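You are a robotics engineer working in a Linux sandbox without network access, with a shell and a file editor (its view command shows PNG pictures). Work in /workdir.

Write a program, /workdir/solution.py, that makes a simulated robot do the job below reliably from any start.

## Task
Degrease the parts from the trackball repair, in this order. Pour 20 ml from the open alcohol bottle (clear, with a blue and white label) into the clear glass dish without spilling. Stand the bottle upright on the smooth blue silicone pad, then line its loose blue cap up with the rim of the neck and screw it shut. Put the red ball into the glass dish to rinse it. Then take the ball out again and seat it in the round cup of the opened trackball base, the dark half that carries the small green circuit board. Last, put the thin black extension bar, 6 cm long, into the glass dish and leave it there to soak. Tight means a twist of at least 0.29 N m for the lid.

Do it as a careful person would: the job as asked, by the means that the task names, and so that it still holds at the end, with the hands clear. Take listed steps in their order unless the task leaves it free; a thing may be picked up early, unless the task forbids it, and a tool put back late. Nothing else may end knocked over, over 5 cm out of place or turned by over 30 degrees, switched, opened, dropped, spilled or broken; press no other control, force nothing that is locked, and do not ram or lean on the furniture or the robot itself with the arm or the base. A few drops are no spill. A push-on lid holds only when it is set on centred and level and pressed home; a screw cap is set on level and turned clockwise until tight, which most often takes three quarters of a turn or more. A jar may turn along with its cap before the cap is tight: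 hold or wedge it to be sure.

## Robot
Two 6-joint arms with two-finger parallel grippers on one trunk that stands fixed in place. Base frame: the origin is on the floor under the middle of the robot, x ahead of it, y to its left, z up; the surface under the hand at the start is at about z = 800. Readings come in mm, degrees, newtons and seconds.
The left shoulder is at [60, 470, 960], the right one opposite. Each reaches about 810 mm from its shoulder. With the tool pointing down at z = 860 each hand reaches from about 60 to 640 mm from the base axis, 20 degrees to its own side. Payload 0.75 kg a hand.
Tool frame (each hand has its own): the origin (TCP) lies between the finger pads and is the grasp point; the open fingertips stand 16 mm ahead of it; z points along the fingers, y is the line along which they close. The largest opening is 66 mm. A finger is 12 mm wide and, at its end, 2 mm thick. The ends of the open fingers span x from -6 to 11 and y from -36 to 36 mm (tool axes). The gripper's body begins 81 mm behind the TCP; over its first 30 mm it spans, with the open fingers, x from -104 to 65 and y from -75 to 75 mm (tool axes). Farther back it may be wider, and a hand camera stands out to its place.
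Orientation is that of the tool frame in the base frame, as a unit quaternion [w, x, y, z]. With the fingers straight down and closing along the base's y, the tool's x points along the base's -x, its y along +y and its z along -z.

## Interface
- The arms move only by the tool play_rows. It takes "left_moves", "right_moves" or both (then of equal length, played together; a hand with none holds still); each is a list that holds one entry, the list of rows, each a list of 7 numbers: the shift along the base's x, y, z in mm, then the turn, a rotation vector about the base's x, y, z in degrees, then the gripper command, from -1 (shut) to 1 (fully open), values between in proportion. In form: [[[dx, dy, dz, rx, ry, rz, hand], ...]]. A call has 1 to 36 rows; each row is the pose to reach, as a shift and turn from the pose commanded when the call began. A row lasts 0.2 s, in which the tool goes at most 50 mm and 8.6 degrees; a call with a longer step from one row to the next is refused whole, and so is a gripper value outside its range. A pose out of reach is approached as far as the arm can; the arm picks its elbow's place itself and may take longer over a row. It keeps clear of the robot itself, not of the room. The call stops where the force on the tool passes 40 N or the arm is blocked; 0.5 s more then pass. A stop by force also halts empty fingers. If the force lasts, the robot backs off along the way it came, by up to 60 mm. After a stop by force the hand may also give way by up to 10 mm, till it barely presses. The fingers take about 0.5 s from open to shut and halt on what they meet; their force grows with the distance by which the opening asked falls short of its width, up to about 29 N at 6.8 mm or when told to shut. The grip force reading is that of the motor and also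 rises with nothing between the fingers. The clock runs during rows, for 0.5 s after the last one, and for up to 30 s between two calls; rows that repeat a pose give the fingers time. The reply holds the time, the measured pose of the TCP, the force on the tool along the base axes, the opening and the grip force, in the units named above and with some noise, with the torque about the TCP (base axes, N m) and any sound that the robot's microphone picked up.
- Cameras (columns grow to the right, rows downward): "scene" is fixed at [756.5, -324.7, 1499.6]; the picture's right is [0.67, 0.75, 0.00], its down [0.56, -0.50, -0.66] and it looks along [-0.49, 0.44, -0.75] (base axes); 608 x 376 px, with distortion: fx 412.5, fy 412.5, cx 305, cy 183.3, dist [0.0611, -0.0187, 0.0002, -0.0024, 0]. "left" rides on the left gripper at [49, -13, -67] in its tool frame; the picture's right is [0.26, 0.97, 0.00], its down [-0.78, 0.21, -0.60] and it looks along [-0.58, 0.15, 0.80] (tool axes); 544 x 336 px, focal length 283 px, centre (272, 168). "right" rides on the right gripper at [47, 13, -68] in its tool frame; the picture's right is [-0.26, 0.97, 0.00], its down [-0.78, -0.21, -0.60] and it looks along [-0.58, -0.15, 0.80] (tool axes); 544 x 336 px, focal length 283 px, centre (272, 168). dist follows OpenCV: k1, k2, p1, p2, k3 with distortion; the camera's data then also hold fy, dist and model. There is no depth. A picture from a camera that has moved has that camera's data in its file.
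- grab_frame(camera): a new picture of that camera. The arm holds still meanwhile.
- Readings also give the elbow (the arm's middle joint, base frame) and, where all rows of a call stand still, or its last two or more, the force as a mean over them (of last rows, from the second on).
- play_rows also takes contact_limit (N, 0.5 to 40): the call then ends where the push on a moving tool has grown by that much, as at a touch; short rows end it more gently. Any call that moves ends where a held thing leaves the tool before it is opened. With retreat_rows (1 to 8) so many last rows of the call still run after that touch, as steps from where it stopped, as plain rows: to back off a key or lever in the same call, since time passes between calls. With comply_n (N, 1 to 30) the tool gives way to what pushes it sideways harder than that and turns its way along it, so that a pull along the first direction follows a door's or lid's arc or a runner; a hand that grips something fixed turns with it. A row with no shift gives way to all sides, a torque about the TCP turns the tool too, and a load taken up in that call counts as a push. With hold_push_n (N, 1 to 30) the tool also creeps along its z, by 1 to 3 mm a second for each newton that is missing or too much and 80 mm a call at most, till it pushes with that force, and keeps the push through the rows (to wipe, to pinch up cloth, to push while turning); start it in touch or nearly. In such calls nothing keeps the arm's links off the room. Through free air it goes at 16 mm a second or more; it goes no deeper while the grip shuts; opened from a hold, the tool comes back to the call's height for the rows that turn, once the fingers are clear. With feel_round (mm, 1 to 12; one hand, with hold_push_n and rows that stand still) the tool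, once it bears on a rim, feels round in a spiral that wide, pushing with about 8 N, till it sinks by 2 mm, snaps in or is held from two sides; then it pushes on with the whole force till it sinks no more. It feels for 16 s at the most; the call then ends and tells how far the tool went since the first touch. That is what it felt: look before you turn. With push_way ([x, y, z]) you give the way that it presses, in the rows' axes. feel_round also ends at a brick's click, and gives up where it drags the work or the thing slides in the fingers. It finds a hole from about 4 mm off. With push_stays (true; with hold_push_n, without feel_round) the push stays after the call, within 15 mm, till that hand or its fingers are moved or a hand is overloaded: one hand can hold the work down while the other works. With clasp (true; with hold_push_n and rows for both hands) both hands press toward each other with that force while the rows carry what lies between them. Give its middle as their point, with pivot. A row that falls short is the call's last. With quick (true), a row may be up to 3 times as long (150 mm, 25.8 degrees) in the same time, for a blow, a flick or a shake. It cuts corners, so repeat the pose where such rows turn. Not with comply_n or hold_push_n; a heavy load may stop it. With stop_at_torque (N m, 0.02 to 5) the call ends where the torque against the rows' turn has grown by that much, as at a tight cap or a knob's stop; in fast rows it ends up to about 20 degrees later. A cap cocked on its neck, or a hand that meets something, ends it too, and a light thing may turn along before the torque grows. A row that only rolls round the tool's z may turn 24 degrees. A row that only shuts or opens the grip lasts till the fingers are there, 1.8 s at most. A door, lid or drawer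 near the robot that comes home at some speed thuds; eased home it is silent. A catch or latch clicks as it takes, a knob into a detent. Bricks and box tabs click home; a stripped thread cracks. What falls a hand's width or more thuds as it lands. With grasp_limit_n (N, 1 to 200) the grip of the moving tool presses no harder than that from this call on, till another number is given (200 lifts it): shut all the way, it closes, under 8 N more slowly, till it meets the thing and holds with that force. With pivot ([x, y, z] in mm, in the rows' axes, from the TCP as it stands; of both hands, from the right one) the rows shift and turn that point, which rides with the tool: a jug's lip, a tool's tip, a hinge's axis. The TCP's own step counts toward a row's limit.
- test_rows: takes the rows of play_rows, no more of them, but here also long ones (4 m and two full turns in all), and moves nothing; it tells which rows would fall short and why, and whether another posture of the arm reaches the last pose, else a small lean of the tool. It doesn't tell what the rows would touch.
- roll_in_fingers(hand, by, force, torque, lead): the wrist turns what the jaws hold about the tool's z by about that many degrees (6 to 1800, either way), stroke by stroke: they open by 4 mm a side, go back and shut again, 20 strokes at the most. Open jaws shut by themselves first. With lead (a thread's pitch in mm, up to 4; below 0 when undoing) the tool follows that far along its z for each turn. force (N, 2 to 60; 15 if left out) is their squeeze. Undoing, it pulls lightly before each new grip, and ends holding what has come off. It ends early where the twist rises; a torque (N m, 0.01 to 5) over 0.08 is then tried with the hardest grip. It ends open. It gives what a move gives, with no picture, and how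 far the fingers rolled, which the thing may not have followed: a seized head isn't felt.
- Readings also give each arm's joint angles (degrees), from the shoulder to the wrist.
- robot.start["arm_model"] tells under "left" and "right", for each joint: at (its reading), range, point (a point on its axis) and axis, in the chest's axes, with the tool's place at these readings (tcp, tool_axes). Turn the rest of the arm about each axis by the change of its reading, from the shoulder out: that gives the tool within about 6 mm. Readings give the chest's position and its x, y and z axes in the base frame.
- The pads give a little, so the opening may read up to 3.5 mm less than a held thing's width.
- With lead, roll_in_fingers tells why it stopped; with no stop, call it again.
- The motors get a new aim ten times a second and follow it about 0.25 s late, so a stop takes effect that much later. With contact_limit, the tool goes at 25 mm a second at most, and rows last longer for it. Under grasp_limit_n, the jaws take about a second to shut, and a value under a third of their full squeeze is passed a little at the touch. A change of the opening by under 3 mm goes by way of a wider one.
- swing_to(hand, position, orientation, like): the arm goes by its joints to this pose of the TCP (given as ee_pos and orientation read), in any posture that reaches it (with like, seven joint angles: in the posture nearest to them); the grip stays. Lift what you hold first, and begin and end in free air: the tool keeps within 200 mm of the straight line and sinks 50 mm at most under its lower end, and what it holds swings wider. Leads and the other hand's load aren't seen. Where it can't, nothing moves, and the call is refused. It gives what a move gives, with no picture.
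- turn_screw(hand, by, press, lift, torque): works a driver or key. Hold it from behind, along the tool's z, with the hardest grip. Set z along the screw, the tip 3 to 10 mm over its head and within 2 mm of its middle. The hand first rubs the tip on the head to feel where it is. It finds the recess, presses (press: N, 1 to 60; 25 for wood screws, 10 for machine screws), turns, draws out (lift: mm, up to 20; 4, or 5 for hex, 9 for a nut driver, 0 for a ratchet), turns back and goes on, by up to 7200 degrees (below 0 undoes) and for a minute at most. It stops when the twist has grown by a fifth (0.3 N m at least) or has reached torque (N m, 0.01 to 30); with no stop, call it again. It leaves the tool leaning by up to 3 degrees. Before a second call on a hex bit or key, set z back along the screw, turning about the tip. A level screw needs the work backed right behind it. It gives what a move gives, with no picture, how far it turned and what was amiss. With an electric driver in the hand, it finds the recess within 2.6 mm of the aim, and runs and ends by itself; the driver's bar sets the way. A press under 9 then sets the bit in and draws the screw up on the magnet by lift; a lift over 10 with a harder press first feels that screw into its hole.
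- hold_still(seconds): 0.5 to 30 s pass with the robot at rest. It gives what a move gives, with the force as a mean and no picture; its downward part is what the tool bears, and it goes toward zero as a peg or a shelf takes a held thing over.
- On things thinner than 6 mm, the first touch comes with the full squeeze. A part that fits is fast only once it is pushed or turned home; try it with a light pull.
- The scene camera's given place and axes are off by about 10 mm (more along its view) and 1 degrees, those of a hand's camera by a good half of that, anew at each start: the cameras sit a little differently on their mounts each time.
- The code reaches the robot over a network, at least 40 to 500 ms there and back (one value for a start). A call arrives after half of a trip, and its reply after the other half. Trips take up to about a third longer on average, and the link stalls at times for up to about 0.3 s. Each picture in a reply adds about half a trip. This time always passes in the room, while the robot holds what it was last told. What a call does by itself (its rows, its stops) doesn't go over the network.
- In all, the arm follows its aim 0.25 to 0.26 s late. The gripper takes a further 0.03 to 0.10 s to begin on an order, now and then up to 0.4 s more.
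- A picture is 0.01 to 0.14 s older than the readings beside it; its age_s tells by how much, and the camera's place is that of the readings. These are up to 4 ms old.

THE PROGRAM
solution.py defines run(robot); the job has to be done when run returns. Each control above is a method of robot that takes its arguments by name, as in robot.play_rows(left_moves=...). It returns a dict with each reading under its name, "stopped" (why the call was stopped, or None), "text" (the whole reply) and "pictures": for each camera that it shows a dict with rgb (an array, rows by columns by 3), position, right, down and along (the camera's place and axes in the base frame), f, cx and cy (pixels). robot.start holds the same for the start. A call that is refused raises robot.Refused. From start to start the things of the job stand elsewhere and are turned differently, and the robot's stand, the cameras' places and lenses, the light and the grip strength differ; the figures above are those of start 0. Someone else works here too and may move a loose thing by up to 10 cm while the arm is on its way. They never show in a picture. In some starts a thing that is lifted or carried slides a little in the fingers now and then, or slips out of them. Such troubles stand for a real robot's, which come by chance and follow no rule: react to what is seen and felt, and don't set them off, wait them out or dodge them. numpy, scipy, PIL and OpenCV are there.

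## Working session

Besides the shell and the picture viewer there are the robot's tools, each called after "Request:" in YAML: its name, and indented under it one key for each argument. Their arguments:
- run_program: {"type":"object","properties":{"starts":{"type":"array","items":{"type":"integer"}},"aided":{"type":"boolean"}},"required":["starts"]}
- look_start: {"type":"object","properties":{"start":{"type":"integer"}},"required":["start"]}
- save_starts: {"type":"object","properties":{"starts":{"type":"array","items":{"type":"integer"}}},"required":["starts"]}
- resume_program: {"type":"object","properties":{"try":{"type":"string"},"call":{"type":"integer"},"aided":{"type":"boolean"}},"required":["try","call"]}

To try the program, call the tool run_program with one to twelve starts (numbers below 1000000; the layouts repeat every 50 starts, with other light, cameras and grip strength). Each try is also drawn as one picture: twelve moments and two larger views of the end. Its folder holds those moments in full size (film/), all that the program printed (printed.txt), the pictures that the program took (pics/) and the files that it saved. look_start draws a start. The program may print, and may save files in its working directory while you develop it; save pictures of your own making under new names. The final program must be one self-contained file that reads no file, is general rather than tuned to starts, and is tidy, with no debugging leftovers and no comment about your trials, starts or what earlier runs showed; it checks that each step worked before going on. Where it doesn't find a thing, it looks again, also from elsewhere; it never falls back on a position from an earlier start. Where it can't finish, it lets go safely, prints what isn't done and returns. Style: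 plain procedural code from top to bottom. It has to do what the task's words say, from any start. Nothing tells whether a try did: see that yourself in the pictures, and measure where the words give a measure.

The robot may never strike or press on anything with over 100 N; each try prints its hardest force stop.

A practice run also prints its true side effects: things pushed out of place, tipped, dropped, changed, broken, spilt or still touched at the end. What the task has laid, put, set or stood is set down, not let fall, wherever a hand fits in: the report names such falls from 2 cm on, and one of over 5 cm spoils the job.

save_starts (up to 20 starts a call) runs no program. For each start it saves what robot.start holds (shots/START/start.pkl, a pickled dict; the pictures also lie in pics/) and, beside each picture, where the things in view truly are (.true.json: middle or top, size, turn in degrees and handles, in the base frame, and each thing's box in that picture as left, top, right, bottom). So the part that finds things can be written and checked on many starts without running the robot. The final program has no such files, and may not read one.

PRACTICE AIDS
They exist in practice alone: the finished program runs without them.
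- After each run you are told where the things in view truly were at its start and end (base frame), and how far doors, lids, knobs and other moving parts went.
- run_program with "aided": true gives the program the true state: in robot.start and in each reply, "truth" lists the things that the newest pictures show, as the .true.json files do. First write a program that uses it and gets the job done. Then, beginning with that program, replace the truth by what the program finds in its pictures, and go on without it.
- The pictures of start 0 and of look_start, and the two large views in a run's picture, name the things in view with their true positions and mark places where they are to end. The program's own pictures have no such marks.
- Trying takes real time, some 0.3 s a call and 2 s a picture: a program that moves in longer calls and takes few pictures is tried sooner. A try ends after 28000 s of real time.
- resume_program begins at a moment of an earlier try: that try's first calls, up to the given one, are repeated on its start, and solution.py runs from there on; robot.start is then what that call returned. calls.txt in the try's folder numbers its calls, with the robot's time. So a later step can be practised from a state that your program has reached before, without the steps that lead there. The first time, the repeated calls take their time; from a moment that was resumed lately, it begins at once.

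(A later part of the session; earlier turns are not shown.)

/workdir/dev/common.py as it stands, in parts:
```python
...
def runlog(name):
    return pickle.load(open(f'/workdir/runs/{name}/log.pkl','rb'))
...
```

Request:
run_program:
  starts: [335,301,305,311,326,113,352,357]
  aided: true

```text
start 335: the program ran to its end; ended at 783 s after 389 calls; force stops 0; side effects: none; picture: runs/038_start335/film.png
truly, at the start (base frame, mm): alcohol bottle middle [328.0, 2.0, 854.0], turned 163.0 degrees; glass dish middle [324.0, -120.0, 811.0], turned 45.0 degrees; blue silicone pad top [420.0, 150.0, 803.0], turned -90.0 degrees; red trackball ball middle [500.0, -190.0, 824.0], turned -90.0 degrees; trackball's ball cup top [591.0, 45.0, 807.0], turned -90.0 degrees; black extension bar middle [558.0, -50.0, 807.0], turned -90.0 degrees; blue silicone pad middle [420.0, 150.0, 801.0], turned -90.0 degrees; lid middle [460.0, 20.0, 808.0], turned -90.0 degrees; small white dish middle [500.0, -190.0, 810.0], turned -90.0 degrees; battery test button middle [512.0, -250.0, 819.0], slid to -0.0 (shut 0.0, open 2.0); trackball base middle [614.0, 29.0, 814.0], turned -90.0 degrees; battery tester middle [550.0, -250.0, 816.0], turned -90.0 degrees; green grid mat middle [651.0, 99.0, 801.0], turned -90.0 degrees; grey and purple screwdriver middle [645.0, -84.0, 814.0], turned 97.0 degrees; scroll wheel middle [702.0, 68.0, 821.0], turned to 0.0 degrees (shut 0.0, open 360.0); trackball top shell middle [713.0, 26.0, 820.0], turned -90.0 degrees
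truly, at the end (base frame, mm): alcohol bottle middle [411.0, 139.0, 857.0], turned 158.0 degrees; glass dish middle [324.0, -120.0, 811.0], turned 45.0 degrees; blue silicone pad top [420.0, 151.0, 803.0], turned -90.0 degrees; red trackball ball middle [591.0, 45.0, 824.0], turned 1.0 degrees; trackball's ball cup top [591.0, 45.0, 807.0], turned -90.0 degrees; black extension bar middle [320.0, -119.0, 808.0], turned -67.0 degrees; lid middle [411.0, 139.0, 907.0], turned 27.0 degrees; battery test button middle [512.0, -250.0, 819.0], slid to -0.0 (shut 0.0, open 2.0); blue silicone pad middle [420.0, 151.0, 801.0], turned -90.0 degrees; cooling fan rotor middle [560.0, -390.0, 810.0], turned to -0.0 degrees (shut 0.0, open 360.0); small cooling fan middle [560.0, -390.0, 809.0], turned -90.0 degrees; small white dish middle [500.0, -190.0, 810.0], turned -90.0 degrees; charge button middle [540.0, -550.0, 825.0], slid to -0.0 (shut 0.0, open 2.0); battery tester middle [550.0, -250.0, 816.0], turned -90.0 degrees; left charger contact middle [568.0, -516.0, 834.0], slid to -0.0 (shut 0.0, open 3.0); right charger contact middle [568.0, -544.0, 834.0], slid to -0.0 (shut 0.0, open 3.0)
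truly, parts that move: battery test button slides from 0 (shut) to 2 (open) mm: -0 at the start, -0 to -0 on the way, -0 at the end; scroll wheel turns from 0 (shut) to 360 (open) degrees: 0 at the start, 0 to 0 on the way, 0 at the end; cooling fan rotor turns from 0 (shut) to 360 (open) degrees: -0 at the start, -0 to -0 on the way, -0 at the end; charge button slides from 0 (shut) to 2 (open) mm: -0 at the start, -0 to -0 on the way, -0 at the end; left charger contact slides from 0 (shut) to 3 (open) mm: -0 at the start, -0 to -0 on the way, -0 at the end; right charger contact slides from 0 (shut) to 3 (open) mm: -0 at the start, -0 to -0 on the way, -0 at the end; crocodile clip jaw turns from 0 (shut) to 24 (open) degrees: -0 at the start, -0 to -0 on the way, -0 at the end; battery tester contact slides from 0 (shut) to 3 (open) mm: -0 at the start, -0 to -0 on the way, -0 at the end
Poured 19.5 ml.
The job is done.

start 301: the program ran to its end; ended at 374 s after 176 calls; force stops 0; side effects: none; picture: runs/038_start301/film.png
truly, at the start (base frame, mm): alcohol bottle middle [378.0, -20.0, 854.0], turned -111.0 degrees; glass dish middle [396.0, -123.0, 811.0], turned -119.0 degrees; blue silicone pad top [420.0, 100.0, 803.0], turned -90.0 degrees; red trackball ball middle [500.0, -240.0, 824.0], turned -90.0 degrees; trackball's ball cup top [591.0, -5.0, 807.0], turned -90.0 degrees; black extension bar middle [558.0, -100.0, 807.0], turned -90.0 degrees; blue silicone pad middle [420.0, 100.0, 801.0], turned -90.0 degrees; lid middle [460.0, -30.0, 808.0], turned -90.0 degrees; small white dish middle [500.0, -240.0, 810.0], turned -90.0 degrees; battery test button middle [512.0, -300.0, 819.0], slid to -0.0 (shut 0.0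, open 2.0); battery tester middle [550.0, -300.0, 816.0], turned -90.0 degrees; grey and purple screwdriver middle [645.0, -134.0, 814.0], turned 97.0 degrees; trackball base middle [614.0, -21.0, 814.0], turned -90.0 degrees
truly, at the end (base frame, mm): alcohol bottle middle [388.0, -75.0, 855.0], turned -129.0 degrees; glass dish middle [396.0, -123.0, 811.0], turned -119.0 degrees; blue silicone pad top [420.0, 100.0, 803.0], turned -90.0 degrees; red trackball ball middle [500.0, -240.0, 824.0], turned -90.0 degrees; trackball's ball cup top [591.0, -5.0, 807.0], turned -90.0 degrees; black extension bar middle [558.0, -100.0, 807.0], turned -90.0 degrees; battery test button middle [512.0, -300.0, 819.0], slid to -0.0 (shut 0.0, open 2.0); small white dish middle [500.0, -240.0, 810.0], turned -90.0 degrees; battery tester middle [550.0, -300.0, 816.0], turned -90.0 degrees; cooling fan rotor middle [560.0, -440.0, 810.0], turned to -0.0 degrees (shut 0.0, open 360.0); small cooling fan middle [560.0, -440.0, 809.0], turned -90.0 degrees; blue silicone pad middle [420.0, 100.0, 801.0], turned -90.0 degrees
truly, parts that move: battery test button slides from 0 (shut) to 2 (open) mm: -0 at the start, -0 to -0 on the way, -0 at the end; crocodile clip jaw turns from 0 (shut) to 24 (open) degrees: -0 at the start, -0 to -0 on the way, -0 at the end; scroll wheel turns from 0 (shut) to 360 (open) degrees: 0 at the start, 0 to 0 on the way, 0 at the end; battery tester contact slides from 0 (shut) to 3 (open) mm: -0 at the start, -0 to -0 on the way, -0 at the end; cooling fan rotor turns from 0 (shut) to 360 (open) degrees: -0 at the start, -0 to -0 on the way, -0 at the end
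Setback: something slipped in the right fingers.
Setback: no hand can get there.
Setback: no hand can get there.
Setback: no hand can get there.
Setback: no hand can get there.
Not done, because no hand can get there: pour 20 ml into the glass dish; stand the bottle on the pad; screw the cap shut; rinse the ball in the dish; seat the ball in the trackball's cup; leave the bar in the dish; take the hands clear.

start 305: the program ran to its end; ended at 766 s after 441 calls; force stops 0; side effects: none; picture: runs/038_start305/film.png
truly, at the start (base frame, mm): alcohol bottle middle [309.0, -29.0, 854.0], turned 148.0 degrees; glass dish middle [319.0, -145.0, 811.0], turned 44.0 degrees; blue silicone pad top [420.0, 150.0, 803.0], turned -90.0 degrees; red trackball ball middle [500.0, -190.0, 824.0], turned -90.0 degrees; trackball's ball cup top [591.0, 45.0, 807.0], turned -90.0 degrees; black extension bar middle [558.0, -50.0, 807.0], turned -90.0 degrees; battery test button middle [512.0, -250.0, 819.0], slid to -0.0 (shut 0.0, open 2.0); small white dish middle [500.0, -190.0, 810.0], turned -90.0 degrees; battery tester middle [550.0, -250.0, 816.0], turned -90.0 degrees; blue silicone pad middle [420.0, 150.0, 801.0], turned -90.0 degrees; cooling fan rotor middle [560.0, -390.0, 810.0], turned to -0.0 degrees (shut 0.0, open 360.0); lid middle [460.0, 20.0, 808.0], turned -90.0 degrees; small cooling fan middle [560.0, -390.0, 809.0], turned -90.0 degrees; cooling fan lead middle [694.0, -331.0, 860.0]; steel screw dish middle [665.0, -285.0, 809.0], turned -90.0 degrees; grey and purple screwdriver middle [645.0, -84.0, 814.0], turned 97.0 degrees
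truly, at the end (base frame, mm): alcohol bottle middle [411.0, 138.0, 857.0], turned 134.0 degrees; glass dish middle [322.0, -147.0, 811.0], turned 45.0 degrees; blue silicone pad top [420.0, 150.0, 803.0], turned -90.0 degrees; red trackball ball middle [595.0, 48.0, 824.0], turned -42.0 degrees; trackball's ball cup top [595.0, 48.0, 807.0], turned -93.0 degrees; black extension bar middle [322.0, -149.0, 808.0], turned -70.0 degrees; lid middle [411.0, 138.0, 907.0], turned -4.0 degrees; battery test button middle [512.0, -250.0, 819.0], slid to -0.0 (shut 0.0, open 2.0); blue silicone pad middle [420.0, 150.0, 801.0], turned -90.0 degrees; cooling fan rotor middle [560.0, -390.0, 810.0], turned to -0.0 degrees (shut 0.0, open 360.0); small cooling fan middle [560.0, -390.0, 809.0], turned -90.0 degrees; small white dish middle [500.0, -190.0, 810.0], turned -90.0 degrees; battery tester middle [550.0, -250.0, 816.0], turned -90.0 degrees
truly, parts that move: battery test button slides from 0 (shut) to 2 (open) mm: -0 at the start, -0 to -0 on the way, -0 at the end; cooling fan rotor turns from 0 (shut) to 360 (open) degrees: -0 at the start, -0 to -0 on the way, -0 at the end; charge button slides from 0 (shut) to 2 (open) mm: -0 at the start, -0 to -0 on the way, -0 at the end; scroll wheel turns from 0 (shut) to 360 (open) degrees: 0 at the start, 0 to 0 on the way, 0 at the end; crocodile clip jaw turns from 0 (shut) to 24 (open) degrees: -0 at the start, -0 to -0 on the way, -0 at the end; battery tester contact slides from 0 (shut) to 3 (open) mm: -0 at the start, -0 to -0 on the way, -0 at the end; button board screw turns from 0 (shut) to 360 (open) degrees: 360 at the start, 360 to 360 on the way, 360 at the end; red tactile button slides from 0 (shut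) to 0 (open) mm: -0 at the start, -0 to -0 on the way, -0 at the end
Setback: something slipped in the right fingers.
Poured 19.5 ml.
The job is done.

start 311: the program ran to its end; ended at 739 s after 412 calls; force stops 0; side effects: none; picture: runs/038_start311/film.png
truly, at the start (base frame, mm): alcohol bottle middle [304.0, 108.0, 854.0], turned 137.0 degrees; glass dish middle [361.0, -143.0, 811.0], turned 115.0 degrees; blue silicone pad top [420.0, 150.0, 803.0], turned -90.0 degrees; red trackball ball middle [500.0, -190.0, 824.0], turned -90.0 degrees; trackball's ball cup top [591.0, 45.0, 807.0], turned -90.0 degrees; black extension bar middle [558.0, -50.0, 807.0], turned -90.0 degrees; blue silicone pad middle [420.0, 150.0, 801.0], turned -90.0 degrees; lid middle [460.0, 20.0, 808.0], turned -90.0 degrees; small white dish middle [500.0, -190.0, 810.0], turned -90.0 degrees; battery test button middle [512.0, -250.0, 819.0], slid to -0.0 (shut 0.0, open 2.0); battery tester middle [550.0, -250.0, 816.0], turned -90.0 degrees; trackball base middle [614.0, 29.0, 814.0], turned -90.0 degrees; grey and purple screwdriver middle [645.0, -84.0, 814.0], turned 97.0 degrees; cooling fan rotor middle [560.0, -390.0, 810.0], turned to -0.0 degrees (shut 0.0, open 360.0); small cooling fan middle [560.0, -390.0, 809.0], turned -90.0 degrees; green grid mat middle [651.0, 99.0, 801.0], turned -90.0 degrees
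truly, at the end (base frame, mm): alcohol bottle middle [410.0, 142.0, 857.0], turned 124.0 degrees; glass dish middle [362.0, -143.0, 811.0], turned 116.0 degrees; blue silicone pad top [420.0, 150.0, 803.0], turned -90.0 degrees; red trackball ball middle [593.0, 48.0, 824.0], turned -45.0 degrees; trackball's ball cup top [593.0, 48.0, 807.0], turned -90.0 degrees; black extension bar middle [362.0, -141.0, 808.0], turned -73.0 degrees; lid middle [410.0, 142.0, 907.0], turned 16.0 degrees; battery test button middle [512.0, -250.0, 819.0], slid to -0.0 (shut 0.0, open 2.0); blue silicone pad middle [420.0, 150.0, 801.0], turned -90.0 degrees; cooling fan rotor middle [560.0, -390.0, 810.0], turned to -0.0 degrees (shut 0.0, open 360.0); small cooling fan middle [560.0, -390.0, 809.0], turned -90.0 degrees; small white dish middle [500.0, -190.0, 810.0], turned -90.0 degrees; charge button middle [540.0, -550.0, 825.0], slid to -0.0 (shut 0.0, open 2.0); battery tester middle [550.0, -250.0, 816.0], turned -90.0 degrees; battery charger middle [570.0, -530.0, 819.0], turned -90.0 degrees
truly, parts that move: battery test button slides from 0 (shut) to 2 (open) mm: -0 at the start, -0 to -0 on the way, -0 at the end; cooling fan rotor turns from 0 (shut) to 360 (open) degrees: -0 at the start, -0 to -0 on the way, -0 at the end; charge button slides from 0 (shut) to 2 (open) mm: -0 at the start, -0 to -0 on the way, -0 at the end; scroll wheel turns from 0 (shut) to 360 (open) degrees: 0 at the start, 0 to 0 on the way, 0 at the end; crocodile clip jaw turns from 0 (shut) to 24 (open) degrees: -0 at the start, -0 to -0 on the way, -0 at the end; battery tester contact slides from 0 (shut) to 3 (open) mm: -0 at the start, -0 to -0 on the way, -0 at the end; button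 board screw turns from 0 (shut) to 360 (open) degrees: 360 at the start, 360 to 360 on the way, 360 at the end; red tactile button slides from 0 (shut) to 0 (open) mm: -0 at the start, -0 to -0 on the way, -0 at the end
Poured 19.5 ml.
The job is done.

start 326: the program ran to its end; ended at 805 s after 412 calls; force stops 0; side effects: none; picture: runs/038_start326/film.png
truly, at the start (base frame, mm): alcohol bottle middle [270.0, -32.0, 854.0], turned 42.0 degrees; glass dish middle [335.0, -159.0, 811.0], turned 33.0 degrees; blue silicone pad top [420.0, 150.0, 803.0], turned -90.0 degrees; red trackball ball middle [500.0, -190.0, 824.0], turned -90.0 degrees; trackball's ball cup top [591.0, 45.0, 807.0], turned -90.0 degrees; black extension bar middle [558.0, -50.0, 807.0], turned -90.0 degrees; battery test button middle [512.0, -250.0, 819.0], slid to -0.0 (shut 0.0, open 2.0); small white dish middle [500.0, -190.0, 810.0], turned -90.0 degrees; battery tester middle [550.0, -250.0, 816.0], turned -90.0 degrees; blue silicone pad middle [420.0, 150.0, 801.0], turned -90.0 degrees; lid middle [460.0, 20.0, 808.0], turned -90.0 degrees; cooling fan rotor middle [560.0, -390.0, 810.0], turned to -0.0 degrees (shut 0.0, open 360.0); small cooling fan middle [560.0, -390.0, 809.0], turned -90.0 degrees; grey and purple screwdriver middle [645.0, -84.0, 814.0], turned 97.0 degrees; steel screw dish middle [665.0, -285.0, 809.0], turned -90.0 degrees; cooling fan lead middle [694.0, -331.0, 860.0]
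truly, at the end (base frame, mm): alcohol bottle middle [417.0, 142.0, 857.0], turned 37.0 degrees; glass dish middle [335.0, -161.0, 811.0], turned 33.0 degrees; blue silicone pad top [421.0, 150.0, 803.0], turned -90.0 degrees; red trackball ball middle [591.0, 45.0, 824.0], turned -45.0 degrees; trackball's ball cup top [591.0, 45.0, 807.0], turned -90.0 degrees; black extension bar middle [336.0, -157.0, 808.0], turned -71.0 degrees; lid middle [417.0, 142.0, 907.0], turned 28.0 degrees; battery test button middle [512.0, -250.0, 819.0], slid to -0.0 (shut 0.0, open 2.0); blue silicone pad middle [421.0, 150.0, 801.0], turned -90.0 degrees; cooling fan rotor middle [560.0, -390.0, 810.0], turned to -0.0 degrees (shut 0.0, open 360.0); small cooling fan middle [560.0, -390.0, 809.0], turned -90.0 degrees; small white dish middle [500.0, -190.0, 810.0], turned -90.0 degrees; battery tester middle [550.0, -250.0, 816.0], turned -90.0 degrees; battery charger middle [570.0, -530.0, 819.0], turned -90.0 degrees
truly, parts that move: battery test button slides from 0 (shut) to 2 (open) mm: -0 at the start, -0 to -0 on the way, -0 at the end; cooling fan rotor turns from 0 (shut) to 360 (open) degrees: -0 at the start, -0 to -0 on the way, -0 at the end; crocodile clip jaw turns from 0 (shut) to 24 (open) degrees: -0 at the start, -0 to -0 on the way, -0 at the end; scroll wheel turns from 0 (shut) to 360 (open) degrees: 0 at the start, 0 to 0 on the way, 0 at the end; battery tester contact slides from 0 (shut) to 3 (open) mm: -0 at the start, -0 to -0 on the way, -0 at the end; button board screw turns from 0 (shut) to 360 (open) degrees: 360 at the start, 360 to 360 on the way, 360 at the end; right silver button slides from 0 (shut) to 0 (open) mm: -0 at the start,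 -0 to -0 on the way, -0 at the end; left silver button slides from 0 (shut) to 0 (open) mm: -0 at the start, -0 to -0 on the way, -0 at the end
Poured 20.5 ml.
The job is done.

start 113: the program ran to its end; ended at 782 s after 389 calls; force stops 0; side effects: none; picture: runs/038_start113/film.png
truly, at the start (base frame, mm): alcohol bottle middle [312.0, 138.0, 854.0], turned 120.0 degrees; glass dish middle [381.0, -140.0, 811.0], turned -33.0 degrees; blue silicone pad top [420.0, 150.0, 803.0], turned -90.0 degrees; red trackball ball middle [500.0, -190.0, 824.0], turned -90.0 degrees; trackball's ball cup top [591.0, 45.0, 807.0], turned -90.0 degrees; black extension bar middle [558.0, -50.0, 807.0], turned -90.0 degrees; blue silicone pad middle [420.0, 150.0, 801.0], turned -90.0 degrees; lid middle [460.0, 20.0, 808.0], turned -90.0 degrees; small white dish middle [500.0, -190.0, 810.0], turned -90.0 degrees; trackball base middle [614.0, 29.0, 814.0], turned -90.0 degrees; battery test button middle [512.0, -250.0, 819.0], slid to -0.0 (shut 0.0, open 2.0); green grid mat middle [651.0, 99.0, 801.0], turned -90.0 degrees; crocodile clip jaw middle [685.0, 147.0, 816.0], turned to -0.0 degrees (shut 0.0, open 24.0); steel crocodile clip middle [685.0, 149.0, 813.0], turned -90.0 degrees; battery tester middle [550.0, -250.0, 816.0], turned -90.0 degrees; grey and purple screwdriver middle [645.0, -84.0, 814.0], turned 97.0 degrees
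truly, at the end (base frame, mm): alcohol bottle middle [416.0, 144.0, 857.0], turned 100.0 degrees; glass dish middle [381.0, -140.0, 811.0], turned -33.0 degrees; blue silicone pad top [421.0, 150.0, 803.0], turned -90.0 degrees; red trackball ball middle [593.0, 48.0, 824.0], turned -54.0 degrees; trackball's ball cup top [593.0, 48.0, 807.0], turned -92.0 degrees; black extension bar middle [381.0, -141.0, 808.0], turned -74.0 degrees; lid middle [416.0, 144.0, 907.0], turned 12.0 degrees; battery test button middle [512.0, -250.0, 819.0], slid to -0.0 (shut 0.0, open 2.0); blue silicone pad middle [421.0, 150.0, 801.0], turned -90.0 degrees; cooling fan rotor middle [560.0, -390.0, 810.0], turned to -0.0 degrees (shut 0.0, open 360.0); small cooling fan middle [560.0, -390.0, 809.0], turned -90.0 degrees; small white dish middle [500.0, -190.0, 810.0], turned -90.0 degrees; battery tester middle [550.0, -250.0, 816.0], turned -90.0 degrees
truly, parts that move: battery test button slides from 0 (shut) to 2 (open) mm: -0 at the start, -0 to -0 on the way, -0 at the end; crocodile clip jaw turns from 0 (shut) to 24 (open) degrees: -0 at the start, -0 to -0 on the way, -0 at the end; cooling fan rotor turns from 0 (shut) to 360 (open) degrees: -0 at the start, -0 to -0 on the way, -0 at the end; scroll wheel turns from 0 (shut) to 360 (open) degrees: 0 at the start, 0 to 0 on the way, 0 at the end; battery tester contact slides from 0 (shut) to 3 (open) mm: -0 at the start, -0 to -0 on the way, -0 at the end; button board screw turns from 0 (shut) to 360 (open) degrees: 360 at the start, 360 to 360 on the way, 360 at the end; red tactile button slides from 0 (shut) to 0 (open) mm: -0 at the start, -0 to -0 on the way, -0 at the end; near board screw turns from 0 (shut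) to 360 (open) degrees: 360 at the start, 360 to 360 on the way, 360 at the end
Poured 19.5 ml.
The job is done.

start 352: the program ran to its end; ended at 806 s after 416 calls; force stops 0; side effects: none; picture: runs/038_start352/film.png
truly, at the start (base frame, mm): alcohol bottle middle [313.0, -44.0, 854.0], turned -7.0 degrees; glass dish middle [348.0, -249.0, 811.0], turned -26.0 degrees; blue silicone pad top [420.0, 100.0, 803.0], turned -90.0 degrees; red trackball ball middle [500.0, -240.0, 824.0], turned -90.0 degrees; trackball's ball cup top [591.0, -5.0, 807.0], turned -90.0 degrees; black extension bar middle [558.0, -100.0, 807.0], turned -90.0 degrees; battery test button middle [512.0, -300.0, 819.0], slid to -0.0 (shut 0.0, open 2.0); small white dish middle [500.0, -240.0, 810.0], turned -90.0 degrees; blue silicone pad middle [420.0, 100.0, 801.0], turned -90.0 degrees; battery tester middle [550.0, -300.0, 816.0], turned -90.0 degrees; lid middle [460.0, -30.0, 808.0], turned -90.0 degrees; cooling fan rotor middle [560.0, -440.0, 810.0], turned to -0.0 degrees (shut 0.0, open 360.0); small cooling fan middle [560.0, -440.0, 809.0], turned -90.0 degrees; grey and purple screwdriver middle [645.0, -134.0, 814.0], turned 97.0 degrees; steel screw dish middle [665.0, -335.0, 809.0], turned -90.0 degrees; cooling fan lead middle [694.0, -381.0, 860.0]
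truly, at the end (base frame, mm): alcohol bottle middle [418.0, 103.0, 857.0], turned -9.0 degrees; glass dish middle [348.0, -252.0, 811.0], turned -26.0 degrees; blue silicone pad top [420.0, 100.0, 803.0], turned -90.0 degrees; red trackball ball middle [591.0, -4.0, 824.0], turned -65.0 degrees; trackball's ball cup top [591.0, -4.0, 807.0], turned -90.0 degrees; black extension bar middle [349.0, -246.0, 808.0], turned -86.0 degrees; lid middle [418.0, 103.0, 907.0], turned -22.0 degrees; battery test button middle [512.0, -300.0, 819.0], slid to -0.0 (shut 0.0, open 2.0); small white dish middle [500.0, -240.0, 810.0], turned -90.0 degrees; battery tester middle [550.0, -300.0, 816.0], turned -90.0 degrees; cooling fan rotor middle [560.0, -440.0, 810.0], turned to -0.0 degrees (shut 0.0, open 360.0); small cooling fan middle [560.0, -440.0, 809.0], turned -90.0 degrees; blue silicone pad middle [420.0, 100.0, 801.0], turned -90.0 degrees
truly, parts that move: battery test button slides from 0 (shut) to 2 (open) mm: -0 at the start, -0 to -0 on the way, -0 at the end; cooling fan rotor turns from 0 (shut) to 360 (open) degrees: -0 at the start, -0 to -0 on the way, -0 at the end; charge button slides from 0 (shut) to 2 (open) mm: -0 at the start, -0 to -0 on the way, -0 at the end; crocodile clip jaw turns from 0 (shut) to 24 (open) degrees: -0 at the start, -0 to -0 on the way, -0 at the end; scroll wheel turns from 0 (shut) to 360 (open) degrees: 0 at the start, 0 to 0 on the way, 0 at the end; battery tester contact slides from 0 (shut) to 3 (open) mm: -0 at the start, -0 to -0 on the way, -0 at the end; voltage knob turns from 0 (shut) to 270 (open) degrees: 0 at the start, 0 to 0 on the way, 0 at the end; near board screw turns from 0 (shut) to 360 (open)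 degrees: 360 at the start, 360 to 360 on the way, 360 at the end
Poured 19.8 ml.
The job is done.

start 357: the program ran to its end; ended at 767 s after 404 calls; force stops 0; side effects: none; picture: runs/038_start357/film.png
truly, at the start (base frame, mm): alcohol bottle middle [297.0, -11.0, 854.0], turned -60.0 degrees; glass dish middle [352.0, -186.0, 811.0], turned -24.0 degrees; blue silicone pad top [420.0, 100.0, 803.0], turned -90.0 degrees; red trackball ball middle [500.0, -240.0, 824.0], turned -90.0 degrees; trackball's ball cup top [591.0, -5.0, 807.0], turned -90.0 degrees; black extension bar middle [558.0, -100.0, 807.0], turned -90.0 degrees; blue silicone pad middle [420.0, 100.0, 801.0], turned -90.0 degrees; small white dish middle [500.0, -240.0, 810.0], turned -90.0 degrees; lid middle [460.0, -30.0, 808.0], turned -90.0 degrees; battery test button middle [512.0, -300.0, 819.0], slid to -0.0 (shut 0.0, open 2.0); battery tester middle [550.0, -300.0, 816.0], turned -90.0 degrees; grey and purple screwdriver middle [645.0, -134.0, 814.0], turned 97.0 degrees; trackball base middle [614.0, -21.0, 814.0], turned -90.0 degrees
truly, at the end (base frame, mm): alcohol bottle middle [421.0, 104.0, 857.0], turned -66.0 degrees; glass dish middle [352.0, -187.0, 811.0], turned -24.0 degrees; blue silicone pad top [420.0, 100.0, 803.0], turned -90.0 degrees; red trackball ball middle [591.0, -5.0, 824.0], turned -68.0 degrees; trackball's ball cup top [591.0, -5.0, 807.0], turned -90.0 degrees; black extension bar middle [354.0, -185.0, 808.0], turned -75.0 degrees; lid middle [421.0, 104.0, 907.0], turned -2.0 degrees; battery test button middle [512.0, -300.0, 819.0], slid to -0.0 (shut 0.0, open 2.0); small white dish middle [500.0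, -240.0, 810.0], turned -90.0 degrees; battery tester middle [550.0, -300.0, 816.0], turned -90.0 degrees; cooling fan rotor middle [560.0, -440.0, 810.0], turned to -0.0 degrees (shut 0.0, open 360.0); small cooling fan middle [560.0, -440.0, 809.0], turned -90.0 degrees; blue silicone pad middle [420.0, 100.0, 801.0], turned -90.0 degrees; charge button middle [540.0, -600.0, 825.0], slid to -0.0 (shut 0.0, open 2.0)
truly, parts that move: battery test button slides from 0 (shut) to 2 (open) mm: -0 at the start, -0 to -0 on the way, -0 at the end; cooling fan rotor turns from 0 (shut) to 360 (open) degrees: -0 at the start, -0 to -0 on the way, -0 at the end; charge button slides from 0 (shut) to 2 (open) mm: -0 at the start, -0 to -0 on the way, -0 at the end; scroll wheel turns from 0 (shut) to 360 (open) degrees: 0 at the start, 0 to 0 on the way, 0 at the end; battery tester contact slides from 0 (shut) to 3 (open) mm: -0 at the start, -0 to -0 on the way, -0 at the end; crocodile clip jaw turns from 0 (shut) to 24 (open) degrees: -0 at the start, -0 to -0 on the way, -0 at the end; button board screw turns from 0 (shut) to 360 (open) degrees: 360 at the start, 360 to 360 on the way, 360 at the end; near board screw turns from 0 (shut) to 360 (open) degrees: 360 at the start, 360 to 360 on the way, 360 at the end
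Poured 19.9 ml.
The job is done.
```

```bash
cd /workdir; awk '/> [0-9]+ [0-9.]+ take_bottle/{f=1} f' runs/038_start301/out.txt | grep -v "sup 0.0\|sup 0.1" | head -60 | cut -c1-190; echo; awk '/> [0-9]+ [0-9.]+ take_bottle/{f=1} f' runs/038_start305/out.txt | grep -v "sup 0.0\|sup 0.1" | head -40 | cut -c1-190
```

```text
> 63 164.6 take_bottle
  search 66 bottle 1 0.37[381 -21] 0.25[339 -17] 0.24[393 -69] 0.22[407 9] 0.18[371 5] 0.16[407 -33]
  fit 66 bottle r [382.4 -20.1 854.9] moved [1.0 0.7 -0.6] tilt 0.0 sup 0.64 vis 1.00 err [4.4 -0.1 0.9] T 0
> grasp right bottle lean 58 swing 30
  fit 69 bottle r [383.4 -18.4 853.1] moved [1.0 1.7 -1.8] tilt 0.0 sup 0.72 vis 0.71 err [5.4 1.6 -0.9] T 0
  fit 71 bottle r [383.0 -19.2 853.4] moved [-0.4 -0.8 0.3] tilt 0.0 sup 0.60 vis 0.79 err [5.0 0.8 -0.6] T 0
  @ 73  right [383.4 -18.0 856.8] err [1.0 2.1 -2.1] [0.1 0.1 0.1] q [42 32 104 100 37 -125] lag [0.08 -0.43 -0.54 0.61 -0.04 -0.43] F [-12.0 -9.2 5.0] M [-0.17 -0.10 -0.32] gap 41.8
    bottle[378 -19 854]/0/-111.0
  fit 75 bottle r [382.6 -19.6 873.6] moved [0.5 0.5 -3.9] tilt 0.6 sup 0.60 vis 0.64 err [5.6 0.4 -1.4] T 2
> 75 187.8 tip_out
  TROUBLE 76 tip_out something slipped in the right fingers
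  TROUBLE 76 pour something slipped in the right fingers
> 76 190.7 clear_hands
> 77 191.8 put_back right
  @ 77  right [389.1 -76.2 908.1] q [40 20 101 45 39 -74] lag [-0.17 -2.15 -0.57 0.34 0.15 -0.18] F [-0.6 0.5 -1.2] M [0.09 -0.13 -0.18] gap 14.8
< release bottle[385 -72 856]/25/-127.0 -> bottle[388 -75 855]/28/-129.0
> 85 205.4 pour
> 85 205.4 measure_fill
  search 88 bottle 1 0.22[390 -38] 0.22[410 -70] 0.20[390 -96] 0.17[390 -2] 0.17[390 32] 0.16[364 -2]
  search 91 bottle 1 0.37[436 -38] 0.32[390 -46] 0.22[394 -0] 0.20[424 18] 0.16[386 -88] 0.15[436 -80]
  fit 91 bottle r [434.1 -40.2 855.0] moved [-1.5 -2.1 -0.5] tilt 0.0 sup 0.22 vis 1.00 err [46.1 34.8 -0.0] T 28
  search 94 bottle 1 0.34[504 -62] 0.21[432 102] 0.19[730 86]
  search 97 bottle 1 0.23[418 14] 0.23[470 -54] 0.21[466 -98] 0.19[468 -12] 0.18[416 52] 0.17[468 16]
  search 100 bottle 1 0.30[642 40] 0.28[608 46] 0.23[390 -96] 0.20[420 -76] 0.17[440 -46] 0.16[412 -10]
  search 103 bottle 1 0.18[384 -4] 0.18[336 -6] 0.16[396 82] 0.16[360 62] 0.15[334 60] 0.14[382 22]
  search 108 bottle 1 0.24[408 52] 0.17[350 102] 0.16[350 168] 0.16[410 92] 0.11[410 168] 0.11[410 138]
  search 111 bottle 1 0.30[650 122] 0.28[676 126] 0.22[616 128] 0.16[704 126] 0.12[650 148] 0.11[616 154]
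  fit 111 bottle l [651.1 122.6 855.3] moved [1.1 0.6 -0.2] tilt 0.0 sup 0.23 vis 1.00 err [263.1 197.6 0.3] T 28
  fit 111 bottle l [675.6 126.1 855.1] moved [-0.4 0.1 -0.4] tilt 0.0 sup 0.43 vis 1.00 err [287.6 201.1 0.1] T 28
  room 0.0 None choose measure_fill
  TROUBLE 111 measure_fill no hand can get there
  TROUBLE 111 pour no hand can get there
> 111 254.1 clear_hands
> 117 264.5 pour
> 117 264.5 measure_fill
  search 120 bottle 1 0.31[636 142] 0.25[690 132] 0.23[662 132] 0.19[594 142] 0.10[672 158] 0.10[608 168]
  fit 120 bottle l [634.7 141.9 856.1] moved [-0.9 -0.2 0.6] tilt 0.0 sup 0.38 vis 1.00 err [246.7 216.9 1.1] T 28
  fit 120 bottle l [592.4 142.2 855.5] moved [-1.1 0.2 -0.0] tilt 0.0 sup 0.20 vis 1.00 err [204.4 217.2 0.5] T 28
  room 0.0 None choose measure_fill
  TROUBLE 120 measure_fill no hand can get there
  TROUBLE 120 pour no hand can get there
> 120 269.6 clear_hands
> 126 279.5 pour
> 126 279.5 measure_fill
  search 129 bottle 1 0.30[623 138] 0.25[687 136] 0.22[653 134] 0.21[591 148] 0.15[655 162] 0.11[627 164]
  fit 129 bottle l [653.7 134.0 855.4] moved [1.0 0.1 -0.1] tilt 0.0 sup 0.21 vis 1.00 err [265.7 209.0 0.4] T 28
  fit 129 bottle l [591.7 147.6 855.7] moved [1.0 -0.3 0.2] tilt 0.0 sup 0.22 vis 1.00 err [203.7 222.6 0.7] T 28
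  fit 129 bottle l [653.9 161.7 855.9] moved [-0.8 -0.2 0.4] tilt 0.0 sup 0.20 vis 1.00 err [265.9 236.7 0.9] T 28
  search 132 bottle 1 0.23[665 166] 0.16[499 244] 0.16[655 218] 0.11[703 164] 0.11[591 58] 0.10[623 190]
  search 135 bottle 1 0.34[504 -62] 0.23[432 102] 0.20[730 86]
  search 138 bottle 1 0.29[626 50] 0.24[392 -92] 0.20[432 -72] 0.18[376 -26] 0.17[640 16] 0.17[590 34]
  fit 138 bottle r [625.7 49.6 855.5] moved [-0.3 -0.4 0.0] tilt 0.0 sup 0.25 vis 1.00 err [237.7 124.6 0.5] T 28
  fit 138 bottle r [392.6 -92.7 855.5] moved [0.6 -0.7 0.0] tilt 0.0 sup 0.45 vis 0.65 err [4.6 -17.7 0.5] T 28
  search 141 bottle 1 0.29[420 -30] 0.27[468 -32] 0.24[468 -74] 0.18[464 -134] 0.18[418 20] 0.17[444 22]
  search 144 bottle 1 0.17[380 -6] 0.17[334 -8] 0.16[358 60] 0.16[396 80] 0.15[382 20] 0.12[332 58]
  search 147 bottle 1 0.27[464 -32] 0.22[416 32] 0.22[416 2] 0.22[416 -32] 0.20[464 4] 0.18[464 32]
  search 152 bottle 1 0.32[650 124] 0.26[676 126] 0.23[614 128] 0.20[704 126] 0.09[648 152] 0.08[674 156]
  fit 152 bottle l [651.4 124.8 855.3] moved [1.4 0.8 -0.2] tilt 0.0 sup 0.31 vis 1.00 err [263.4 199.8 0.3] T 28
  fit 152 bottle l [675.2 125.8 855.1] moved [-0.8 -0.2 -0.4] tilt 0.0 sup 0.29 vis 1.00 err [287.2 200.8 0.1] T 28
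  fit 152 bottle l [612.9 128.4 855.8] moved [-1.1 0.4 0.3] tilt 0.0 sup 0.21 vis 1.00 err [224.9 203.4 0.8] T 28

> 60 148.0 take_bottle
  search 63 bottle 1 0.37[315 -30] 0.24[347 108] 0.21[389 104] 0.20[375 -42] 0.19[341 4] 0.18[315 70]
  fit 63 bottle r [315.6 -30.0 855.6] moved [1.0 -0.3 0.1] tilt 0.0 sup 0.57 vis 1.00 err [6.6 -1.0 1.6] T 0
> grasp right bottle lean 57 swing 30
  fit 66 bottle r [316.7 -28.6 854.1] moved [1.1 1.4 -1.5] tilt 0.0 sup 0.67 vis 0.71 err [7.7 0.4 0.1] T 0
  fit 68 bottle r [316.7 -29.3 854.3] moved [0.0 -0.7 0.2] tilt 0.0 sup 0.41 vis 0.79 err [7.7 -0.3 0.3] T 0
  @ 70  right [316.9 -28.0 858.8] err [1.3 2.0 -0.8] [0.1 -0.1 -0.1] q [47 26 116 104 38 -133] lag [0.21 -0.37 -0.57 0.14 -0.06 0.08] F [-5.1 -5.6 5.0] M [-0.24 -0.09 -0.09] gap 42.2
    bottle[308 -28 854]/0/149.0
  fit 72 bottle r [315.3 -26.7 880.6] moved [-0.6 1.7 0.2] tilt 2.4 sup 0.32 vis 0.62 err [8.3 1.3 0.6] T 0
  fit 72 bottle r [315.3 -26.7 880.5] moved [-0.5 7.1 8.5] tilt 2.4 sup 0.30 vis 0.62 err [8.3 1.3 0.5] T 0
  fit 72 bottle r [315.3 -26.5 880.6] moved [-0.7 -8.1 0.8] tilt 2.7 sup 0.30 vis 0.62 err [8.3 1.5 0.6] T 0
> 72 169.2 tip_out
  TROUBLE 73 tip_out something slipped in the right fingers
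  TROUBLE 73 pour something slipped in the right fingers
> 73 172.0 clear_hands
> 74 173.0 put_back right
  @ 74  right [319.6 -92.7 907.3] q [44 11 116 53 36 -85] lag [-0.22 -1.54 0.15 -0.47 0.29 0.24] F [6.2 9.8 -1.5] M [0.21 -0.35 -0.30] gap 17.6
< release bottle[311 -93 856]/14/147.0 -> bottle[312 -80 854]/0/146.0
> 82 185.7 pour
> 82 185.7 measure_fill
  search 85 bottle 1 0.40[319 -80] 0.23[365 28] 0.19[353 -58] 0.17[395 28] 0.15[399 -2] 0.14[313 36]
  fit 85 bottle r [318.4 -80.9 855.5] moved [-0.4 -0.5 0.0] tilt 0.0 sup 0.58 vis 1.00 err [6.4 -0.9 1.5] T 0
  fit 88 bottle r [319.4 -80.4 854.2] moved [1.0 0.5 -1.4] tilt 0.0 sup 0.50 vis 1.00 err [7.4 -0.4 0.2] T 0
< measure_fill 78.55458182521654
  search 91 pad 1 0.95[427 150] 0.47[427 176] 0.45[427 124] 0.38[423 90] 0.37[427 202] 0.35[401 150]
  fit 91 pad r [429.8 152.8 801.9] moved [2.8 2.5 -1.1] tilt 0.0 sup 0.80 vis 1.00 err [9.8 2.8 -1.1] T None
  search 94 dish 1 1.00[327 -149] 0.26[423 -59] 0.25[277 -49] 0.25[349 -227] 0.24[407 -141] 0.24[395 -109]
  fit 94 dish r [327.0 -148.7 811.3] moved [0.3 0.1 0.3] tilt 0.0 sup 0.93 vis 1.00 err [8.0 0.3 0.3] T 0
> 94 207.6 take_bottle
  search 97 bottle 1 0.39[319 -80] 0.23[365 30] 0.21[353 -58] 0.20[313 56] 0.19[395 30] 0.18[347 58]
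  fit 97 bottle r [318.5 -80.9 855.7] moved [-0.9 -0.5 0.2] tilt 0.0 sup 0.52 vis 1.00 err [6.5 -0.9 1.7] T 0
> grasp right bottle lean 57 swing 30
  fit 100 bottle r [319.5 -80.3 853.8] moved [1.0 0.7 -1.9] tilt 0.0 sup 0.41 vis 0.72 err [7.5 -0.3 -0.2] T 0
  fit 102 bottle r [319.3 -80.1 854.0] moved [-0.2 0.1 0.2] tilt 0.0 sup 0.37 vis 0.80 err [7.3 -0.1 -0.0] T 0
  fit 102 bottle r [319.3 -80.1 854.0] moved [-4.2 0.2 0.1] tilt 0.0 sup 0.44 vis 0.80 err [7.3 -0.1 -0.0] T 0
  fit 102 bottle r [319.3 -80.0 853.9] moved [-0.2 -3.7 0.0] tilt 0.0 sup 0.44 vis 0.80 err [7.3 0.0 -0.1] T 0
  fit 102 bottle r [319.3 -80.1 853.9] moved [3.8 0.2 0.1] tilt 0.0 sup 0.37 vis 0.80 err [7.3 -0.1 -0.1] T 0
  fit 102 bottle r [319.3 -80.2 854.0] moved [-0.2 4.1 0.2] tilt 0.0 sup 0.37 vis 0.80 err [7.3 -0.2 -0.0] T 0
  @ 104  right [319.8 -78.9 856.1] err [1.3 2.0 -3.7] [-0.1 0.1 -0.2] q [42 22 125 109 40 -140] lag [0.05 -0.35 -0.50 -0.04 0.26 -0.16] F [-5.9 -7.5 3.2] M [0.38 0.17 0.16] gap 42.6
    bottle[311 -79 854]/0/146.0
```

View /workdir/runs/038_start301/film.png

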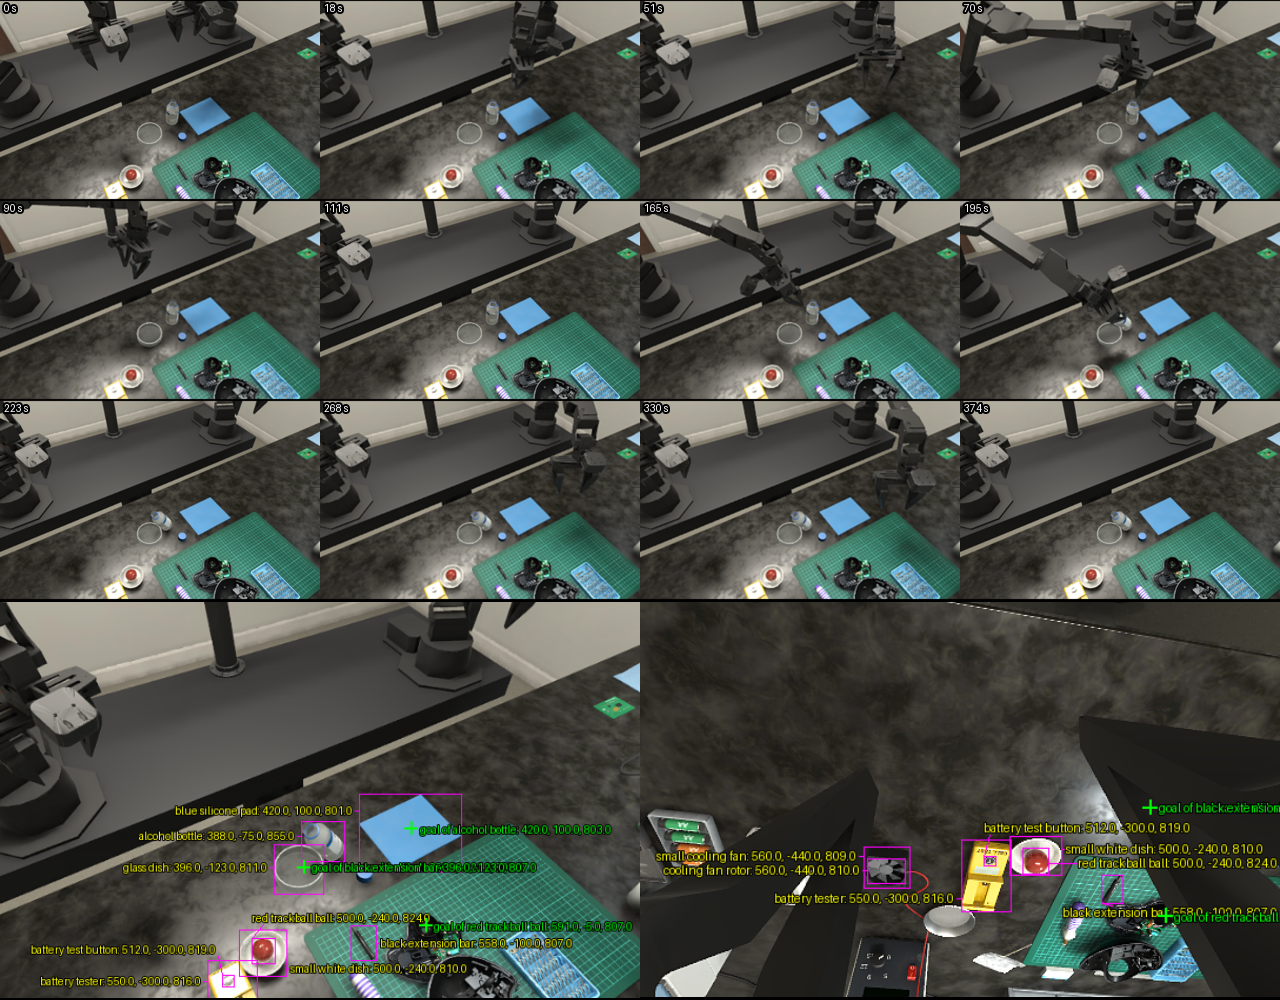

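```bash
cd /workdir; grep -H "TROUBLE" runs/*/out.txt | grep -E "slid|slipped|sit in" | awk -F'[: ]+' '{k=$1" "$3; if(!(k in s)){s[k]=1;print}}' | cut -c1-150; cat dev/slipper.py; cd dev; python3 - <<'E'
from common import runlog
for r,a,b in (('038_start301',72,80),('038_start305',69,77),('037_start301',72,77),('037_start305',68,72)):
    L=runlog(r);print(r)
    for n in range(a,min(b,len(L))):
        e=L[n];rd=e[1]['read'] if e[0]=='pic' else e[2];tr=(e[1] if e[0]=='pic' else e[2]).get('truth') or []
        t=[(x['centre'],x.get('tilt')) for x in tr if x['name']=='alcohol bottle']
        print(' ',n,e[0],len(e[1].get('right_moves',[[]])[0]) if e[0]!='pic' else '',rd['time_s'],rd['right_ee_pos'],rd['right_finger_gap'],rd['right_finger_force'],t,rd.get('stopped'))
E
```

```text
runs/018_start5/out.txt:  TROUBLE 478 soak_bar the bar does not sit in the fingers as it should
runs/018_start5/out.txt:  TROUBLE 529 soak_bar the bar does not sit in the fingers as it should
runs/018_start8/out.txt:  TROUBLE 407 soak_bar the bar does not sit in the fingers as it should
runs/018_start8/out.txt:  TROUBLE 438 soak_bar the bar does not sit in the fingers as it should
runs/018_start8/out.txt:  TROUBLE 468 soak_bar the bar does not sit in the fingers as it should
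runs/018_start8/out.txt:  TROUBLE 521 soak_bar the bar does not sit in the fingers as it should
runs/019_start8/out.txt:  TROUBLE 332 seat_ball the ball does not sit in the fingers as it should
runs/022_start16/out.txt:  TROUBLE 77 take_bottle the bottle slid in the fingers
runs/025_start24/out.txt:  TROUBLE 190 set_cap_on the cap slipped out of the fingers
runs/025_start24/out.txt:  TROUBLE 355 seat_ball the ball slipped out of the fingers
runs/025_start24/out.txt:  TROUBLE 421 soak_bar the bar slipped out of the fingers
runs/027_start29/out.txt:  TROUBLE 71 take_bottle the bottle does not sit in the fingers as it should
runs/027_start29/out.txt:  TROUBLE 74 stand_bottle the bottle does not sit in the fingers as it should
runs/027_start29/out.txt:  TROUBLE 113 take_bottle the bottle does not sit in the fingers as it should
runs/032_start139/out.txt:  TROUBLE 129 take_bottle the bottle slid in the fingers
runs/037_start301/out.txt:  TROUBLE 76 take_bottle the bottle slid in the fingers
runs/037_start305/out.txt:  TROUBLE 71 take_bottle the bottle slid in the fingers
runs/037_start335/out.txt:  TROUBLE 71 take_bottle the bottle does not sit in the fingers as it should
runs/038_start301/out.txt:  TROUBLE 76 tip_out something slipped in the right fingers
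runs/038_start305/out.txt:  TROUBLE 73 tip_out something slipped in the right fingers
# emulated slips: the fingers open for a moment part-way through the n-th long move with a thing held
SLIPS={}
_order2=order
def order(name,**kw):
    if name=='play_rows':
        side='left' if 'left_moves' in kw else 'right';rows=kw[side+'_moves'][0];n=state['held'].get(side,{}).get('name')
        if SLIPS.get(n) and len(rows)>9 and np.linalg.norm(rows[-1][:3])>60:
            share=SLIPS[n].pop(0)
            if share:
                k=int(share*len(rows));say('  SLIP',NCALL[0],n,k,len(rows))
                for r in rows[k:k+3]: r[6]=2*(GRIP_WIDTH[n]+4)/66-1
    return _order2(name,**kw)
def rest_of(*steps):
    for s in steps:
        r=attempt(s,5)
        if r: print('FAILED',s.__name__,r)
038_start301
  72 play_rows 6 184.3 [385.6, -20.1, 863.7] 66.1 0.1 [([378.0, -20.0, 854.0], 0)] None
  73 play_rows 2 186.1 [385.3, -18.8, 863.7] 41.8 29.8 [([378.0, -19.0, 854.0], 0)] None
  74 play_rows 5 187.8 [383.3, -19.8, 887.2] 41.8 30.1 [([377.0, -20.0, 875.0], 2)] None
  75 pic  187.8 [383.3, -19.8, 887.2] 41.8 30.1 [([377.0, -20.0, 875.0], 2)] None
  76 play_rows 6 190.7 [386.1, -79.3, 909.6] 14.8 30.1 [([385.0, -72.0, 856.0], 25)] None
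  77 play_rows 0 191.8 [386.5, -79.4, 910.0] 14.8 29.6 [([385.0, -72.0, 856.0], 25)] None
  78 play_rows 2 192.9 [386.7, -79.6, 910.5] 14.8 30.0 [([386.0, -72.0, 856.0], 25)] None
  79 play_rows 2 194.6 [386.9, -79.5, 911.0] 65.5 0.0 [([388.0, -75.0, 855.0], 28)] None
038_start305
  69 play_rows 6 166.0 [309.6, -30.2, 863.2] 66.0 0.0 [([309.0, -29.0, 854.0], 0)] None
  70 play_rows 2 167.7 [310.7, -29.0, 863.5] 42.2 31.8 [([308.0, -28.0, 854.0], 0)] None
  71 play_rows 5 169.2 [309.1, -28.4, 888.9] 42.2 31.9 [([307.0, -28.0, 880.0], 0)] None
  72 pic  169.2 [309.1, -28.4, 888.9] 42.2 31.9 [([307.0, -28.0, 880.0], 0)] None
  73 play_rows 6 172.0 [310.7, -95.8, 907.5] 17.6 32.3 [([311.0, -92.0, 856.0], 14)] None
  74 play_rows 0 173.0 [310.7, -96.2, 907.5] 17.6 31.9 [([311.0, -93.0, 856.0], 14)] None
  75 play_rows 2 174.0 [310.5, -96.3, 907.6] 17.6 32.0 [([311.0, -93.0, 856.0], 14)] None
  76 play_rows 2 175.6 [310.4, -96.0, 907.9] 65.7 0.0 [([312.0, -80.0, 854.0], 0)] None
037_start301
  72 play_rows 6 185.2 [384.7, -19.1, 864.4] 66.1 0.1 [([378.0, -20.0, 854.0], 0)] None
  73 play_rows 2 187.1 [385.0, -18.7, 864.4] 41.8 29.9 [([378.0, -20.0, 854.0], 0)] None
  74 play_rows 5 188.9 [383.2, -20.2, 885.8] 41.8 30.3 [([377.0, -16.0, 860.0], 1)] None
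  75 play_rows 3 190.2 [383.4, -19.7, 890.8] 41.8 29.9 [([378.0, -16.0, 865.0], 1)] None
  76 pic  190.2 [383.4, -19.7, 890.8] 41.8 29.9 [([378.0, -16.0, 865.0], 1)] None
037_start305
  68 play_rows 6 166.2 [310.9, -30.0, 862.0] 66.0 0.1 [([309.0, -29.0, 854.0], 0)] None
  69 play_rows 2 167.4 [311.2, -29.5, 862.2] 42.5 31.8 [([309.0, -29.0, 854.0], 0)] None
  70 play_rows 5 169.5 [309.5, -29.2, 890.1] 42.2 31.5 [([308.0, -28.0, 864.0], 0)] None
  71 pic  169.5 [309.5, -29.2, 890.1] 42.2 31.5 [([308.0, -28.0, 864.0], 0)] None
```

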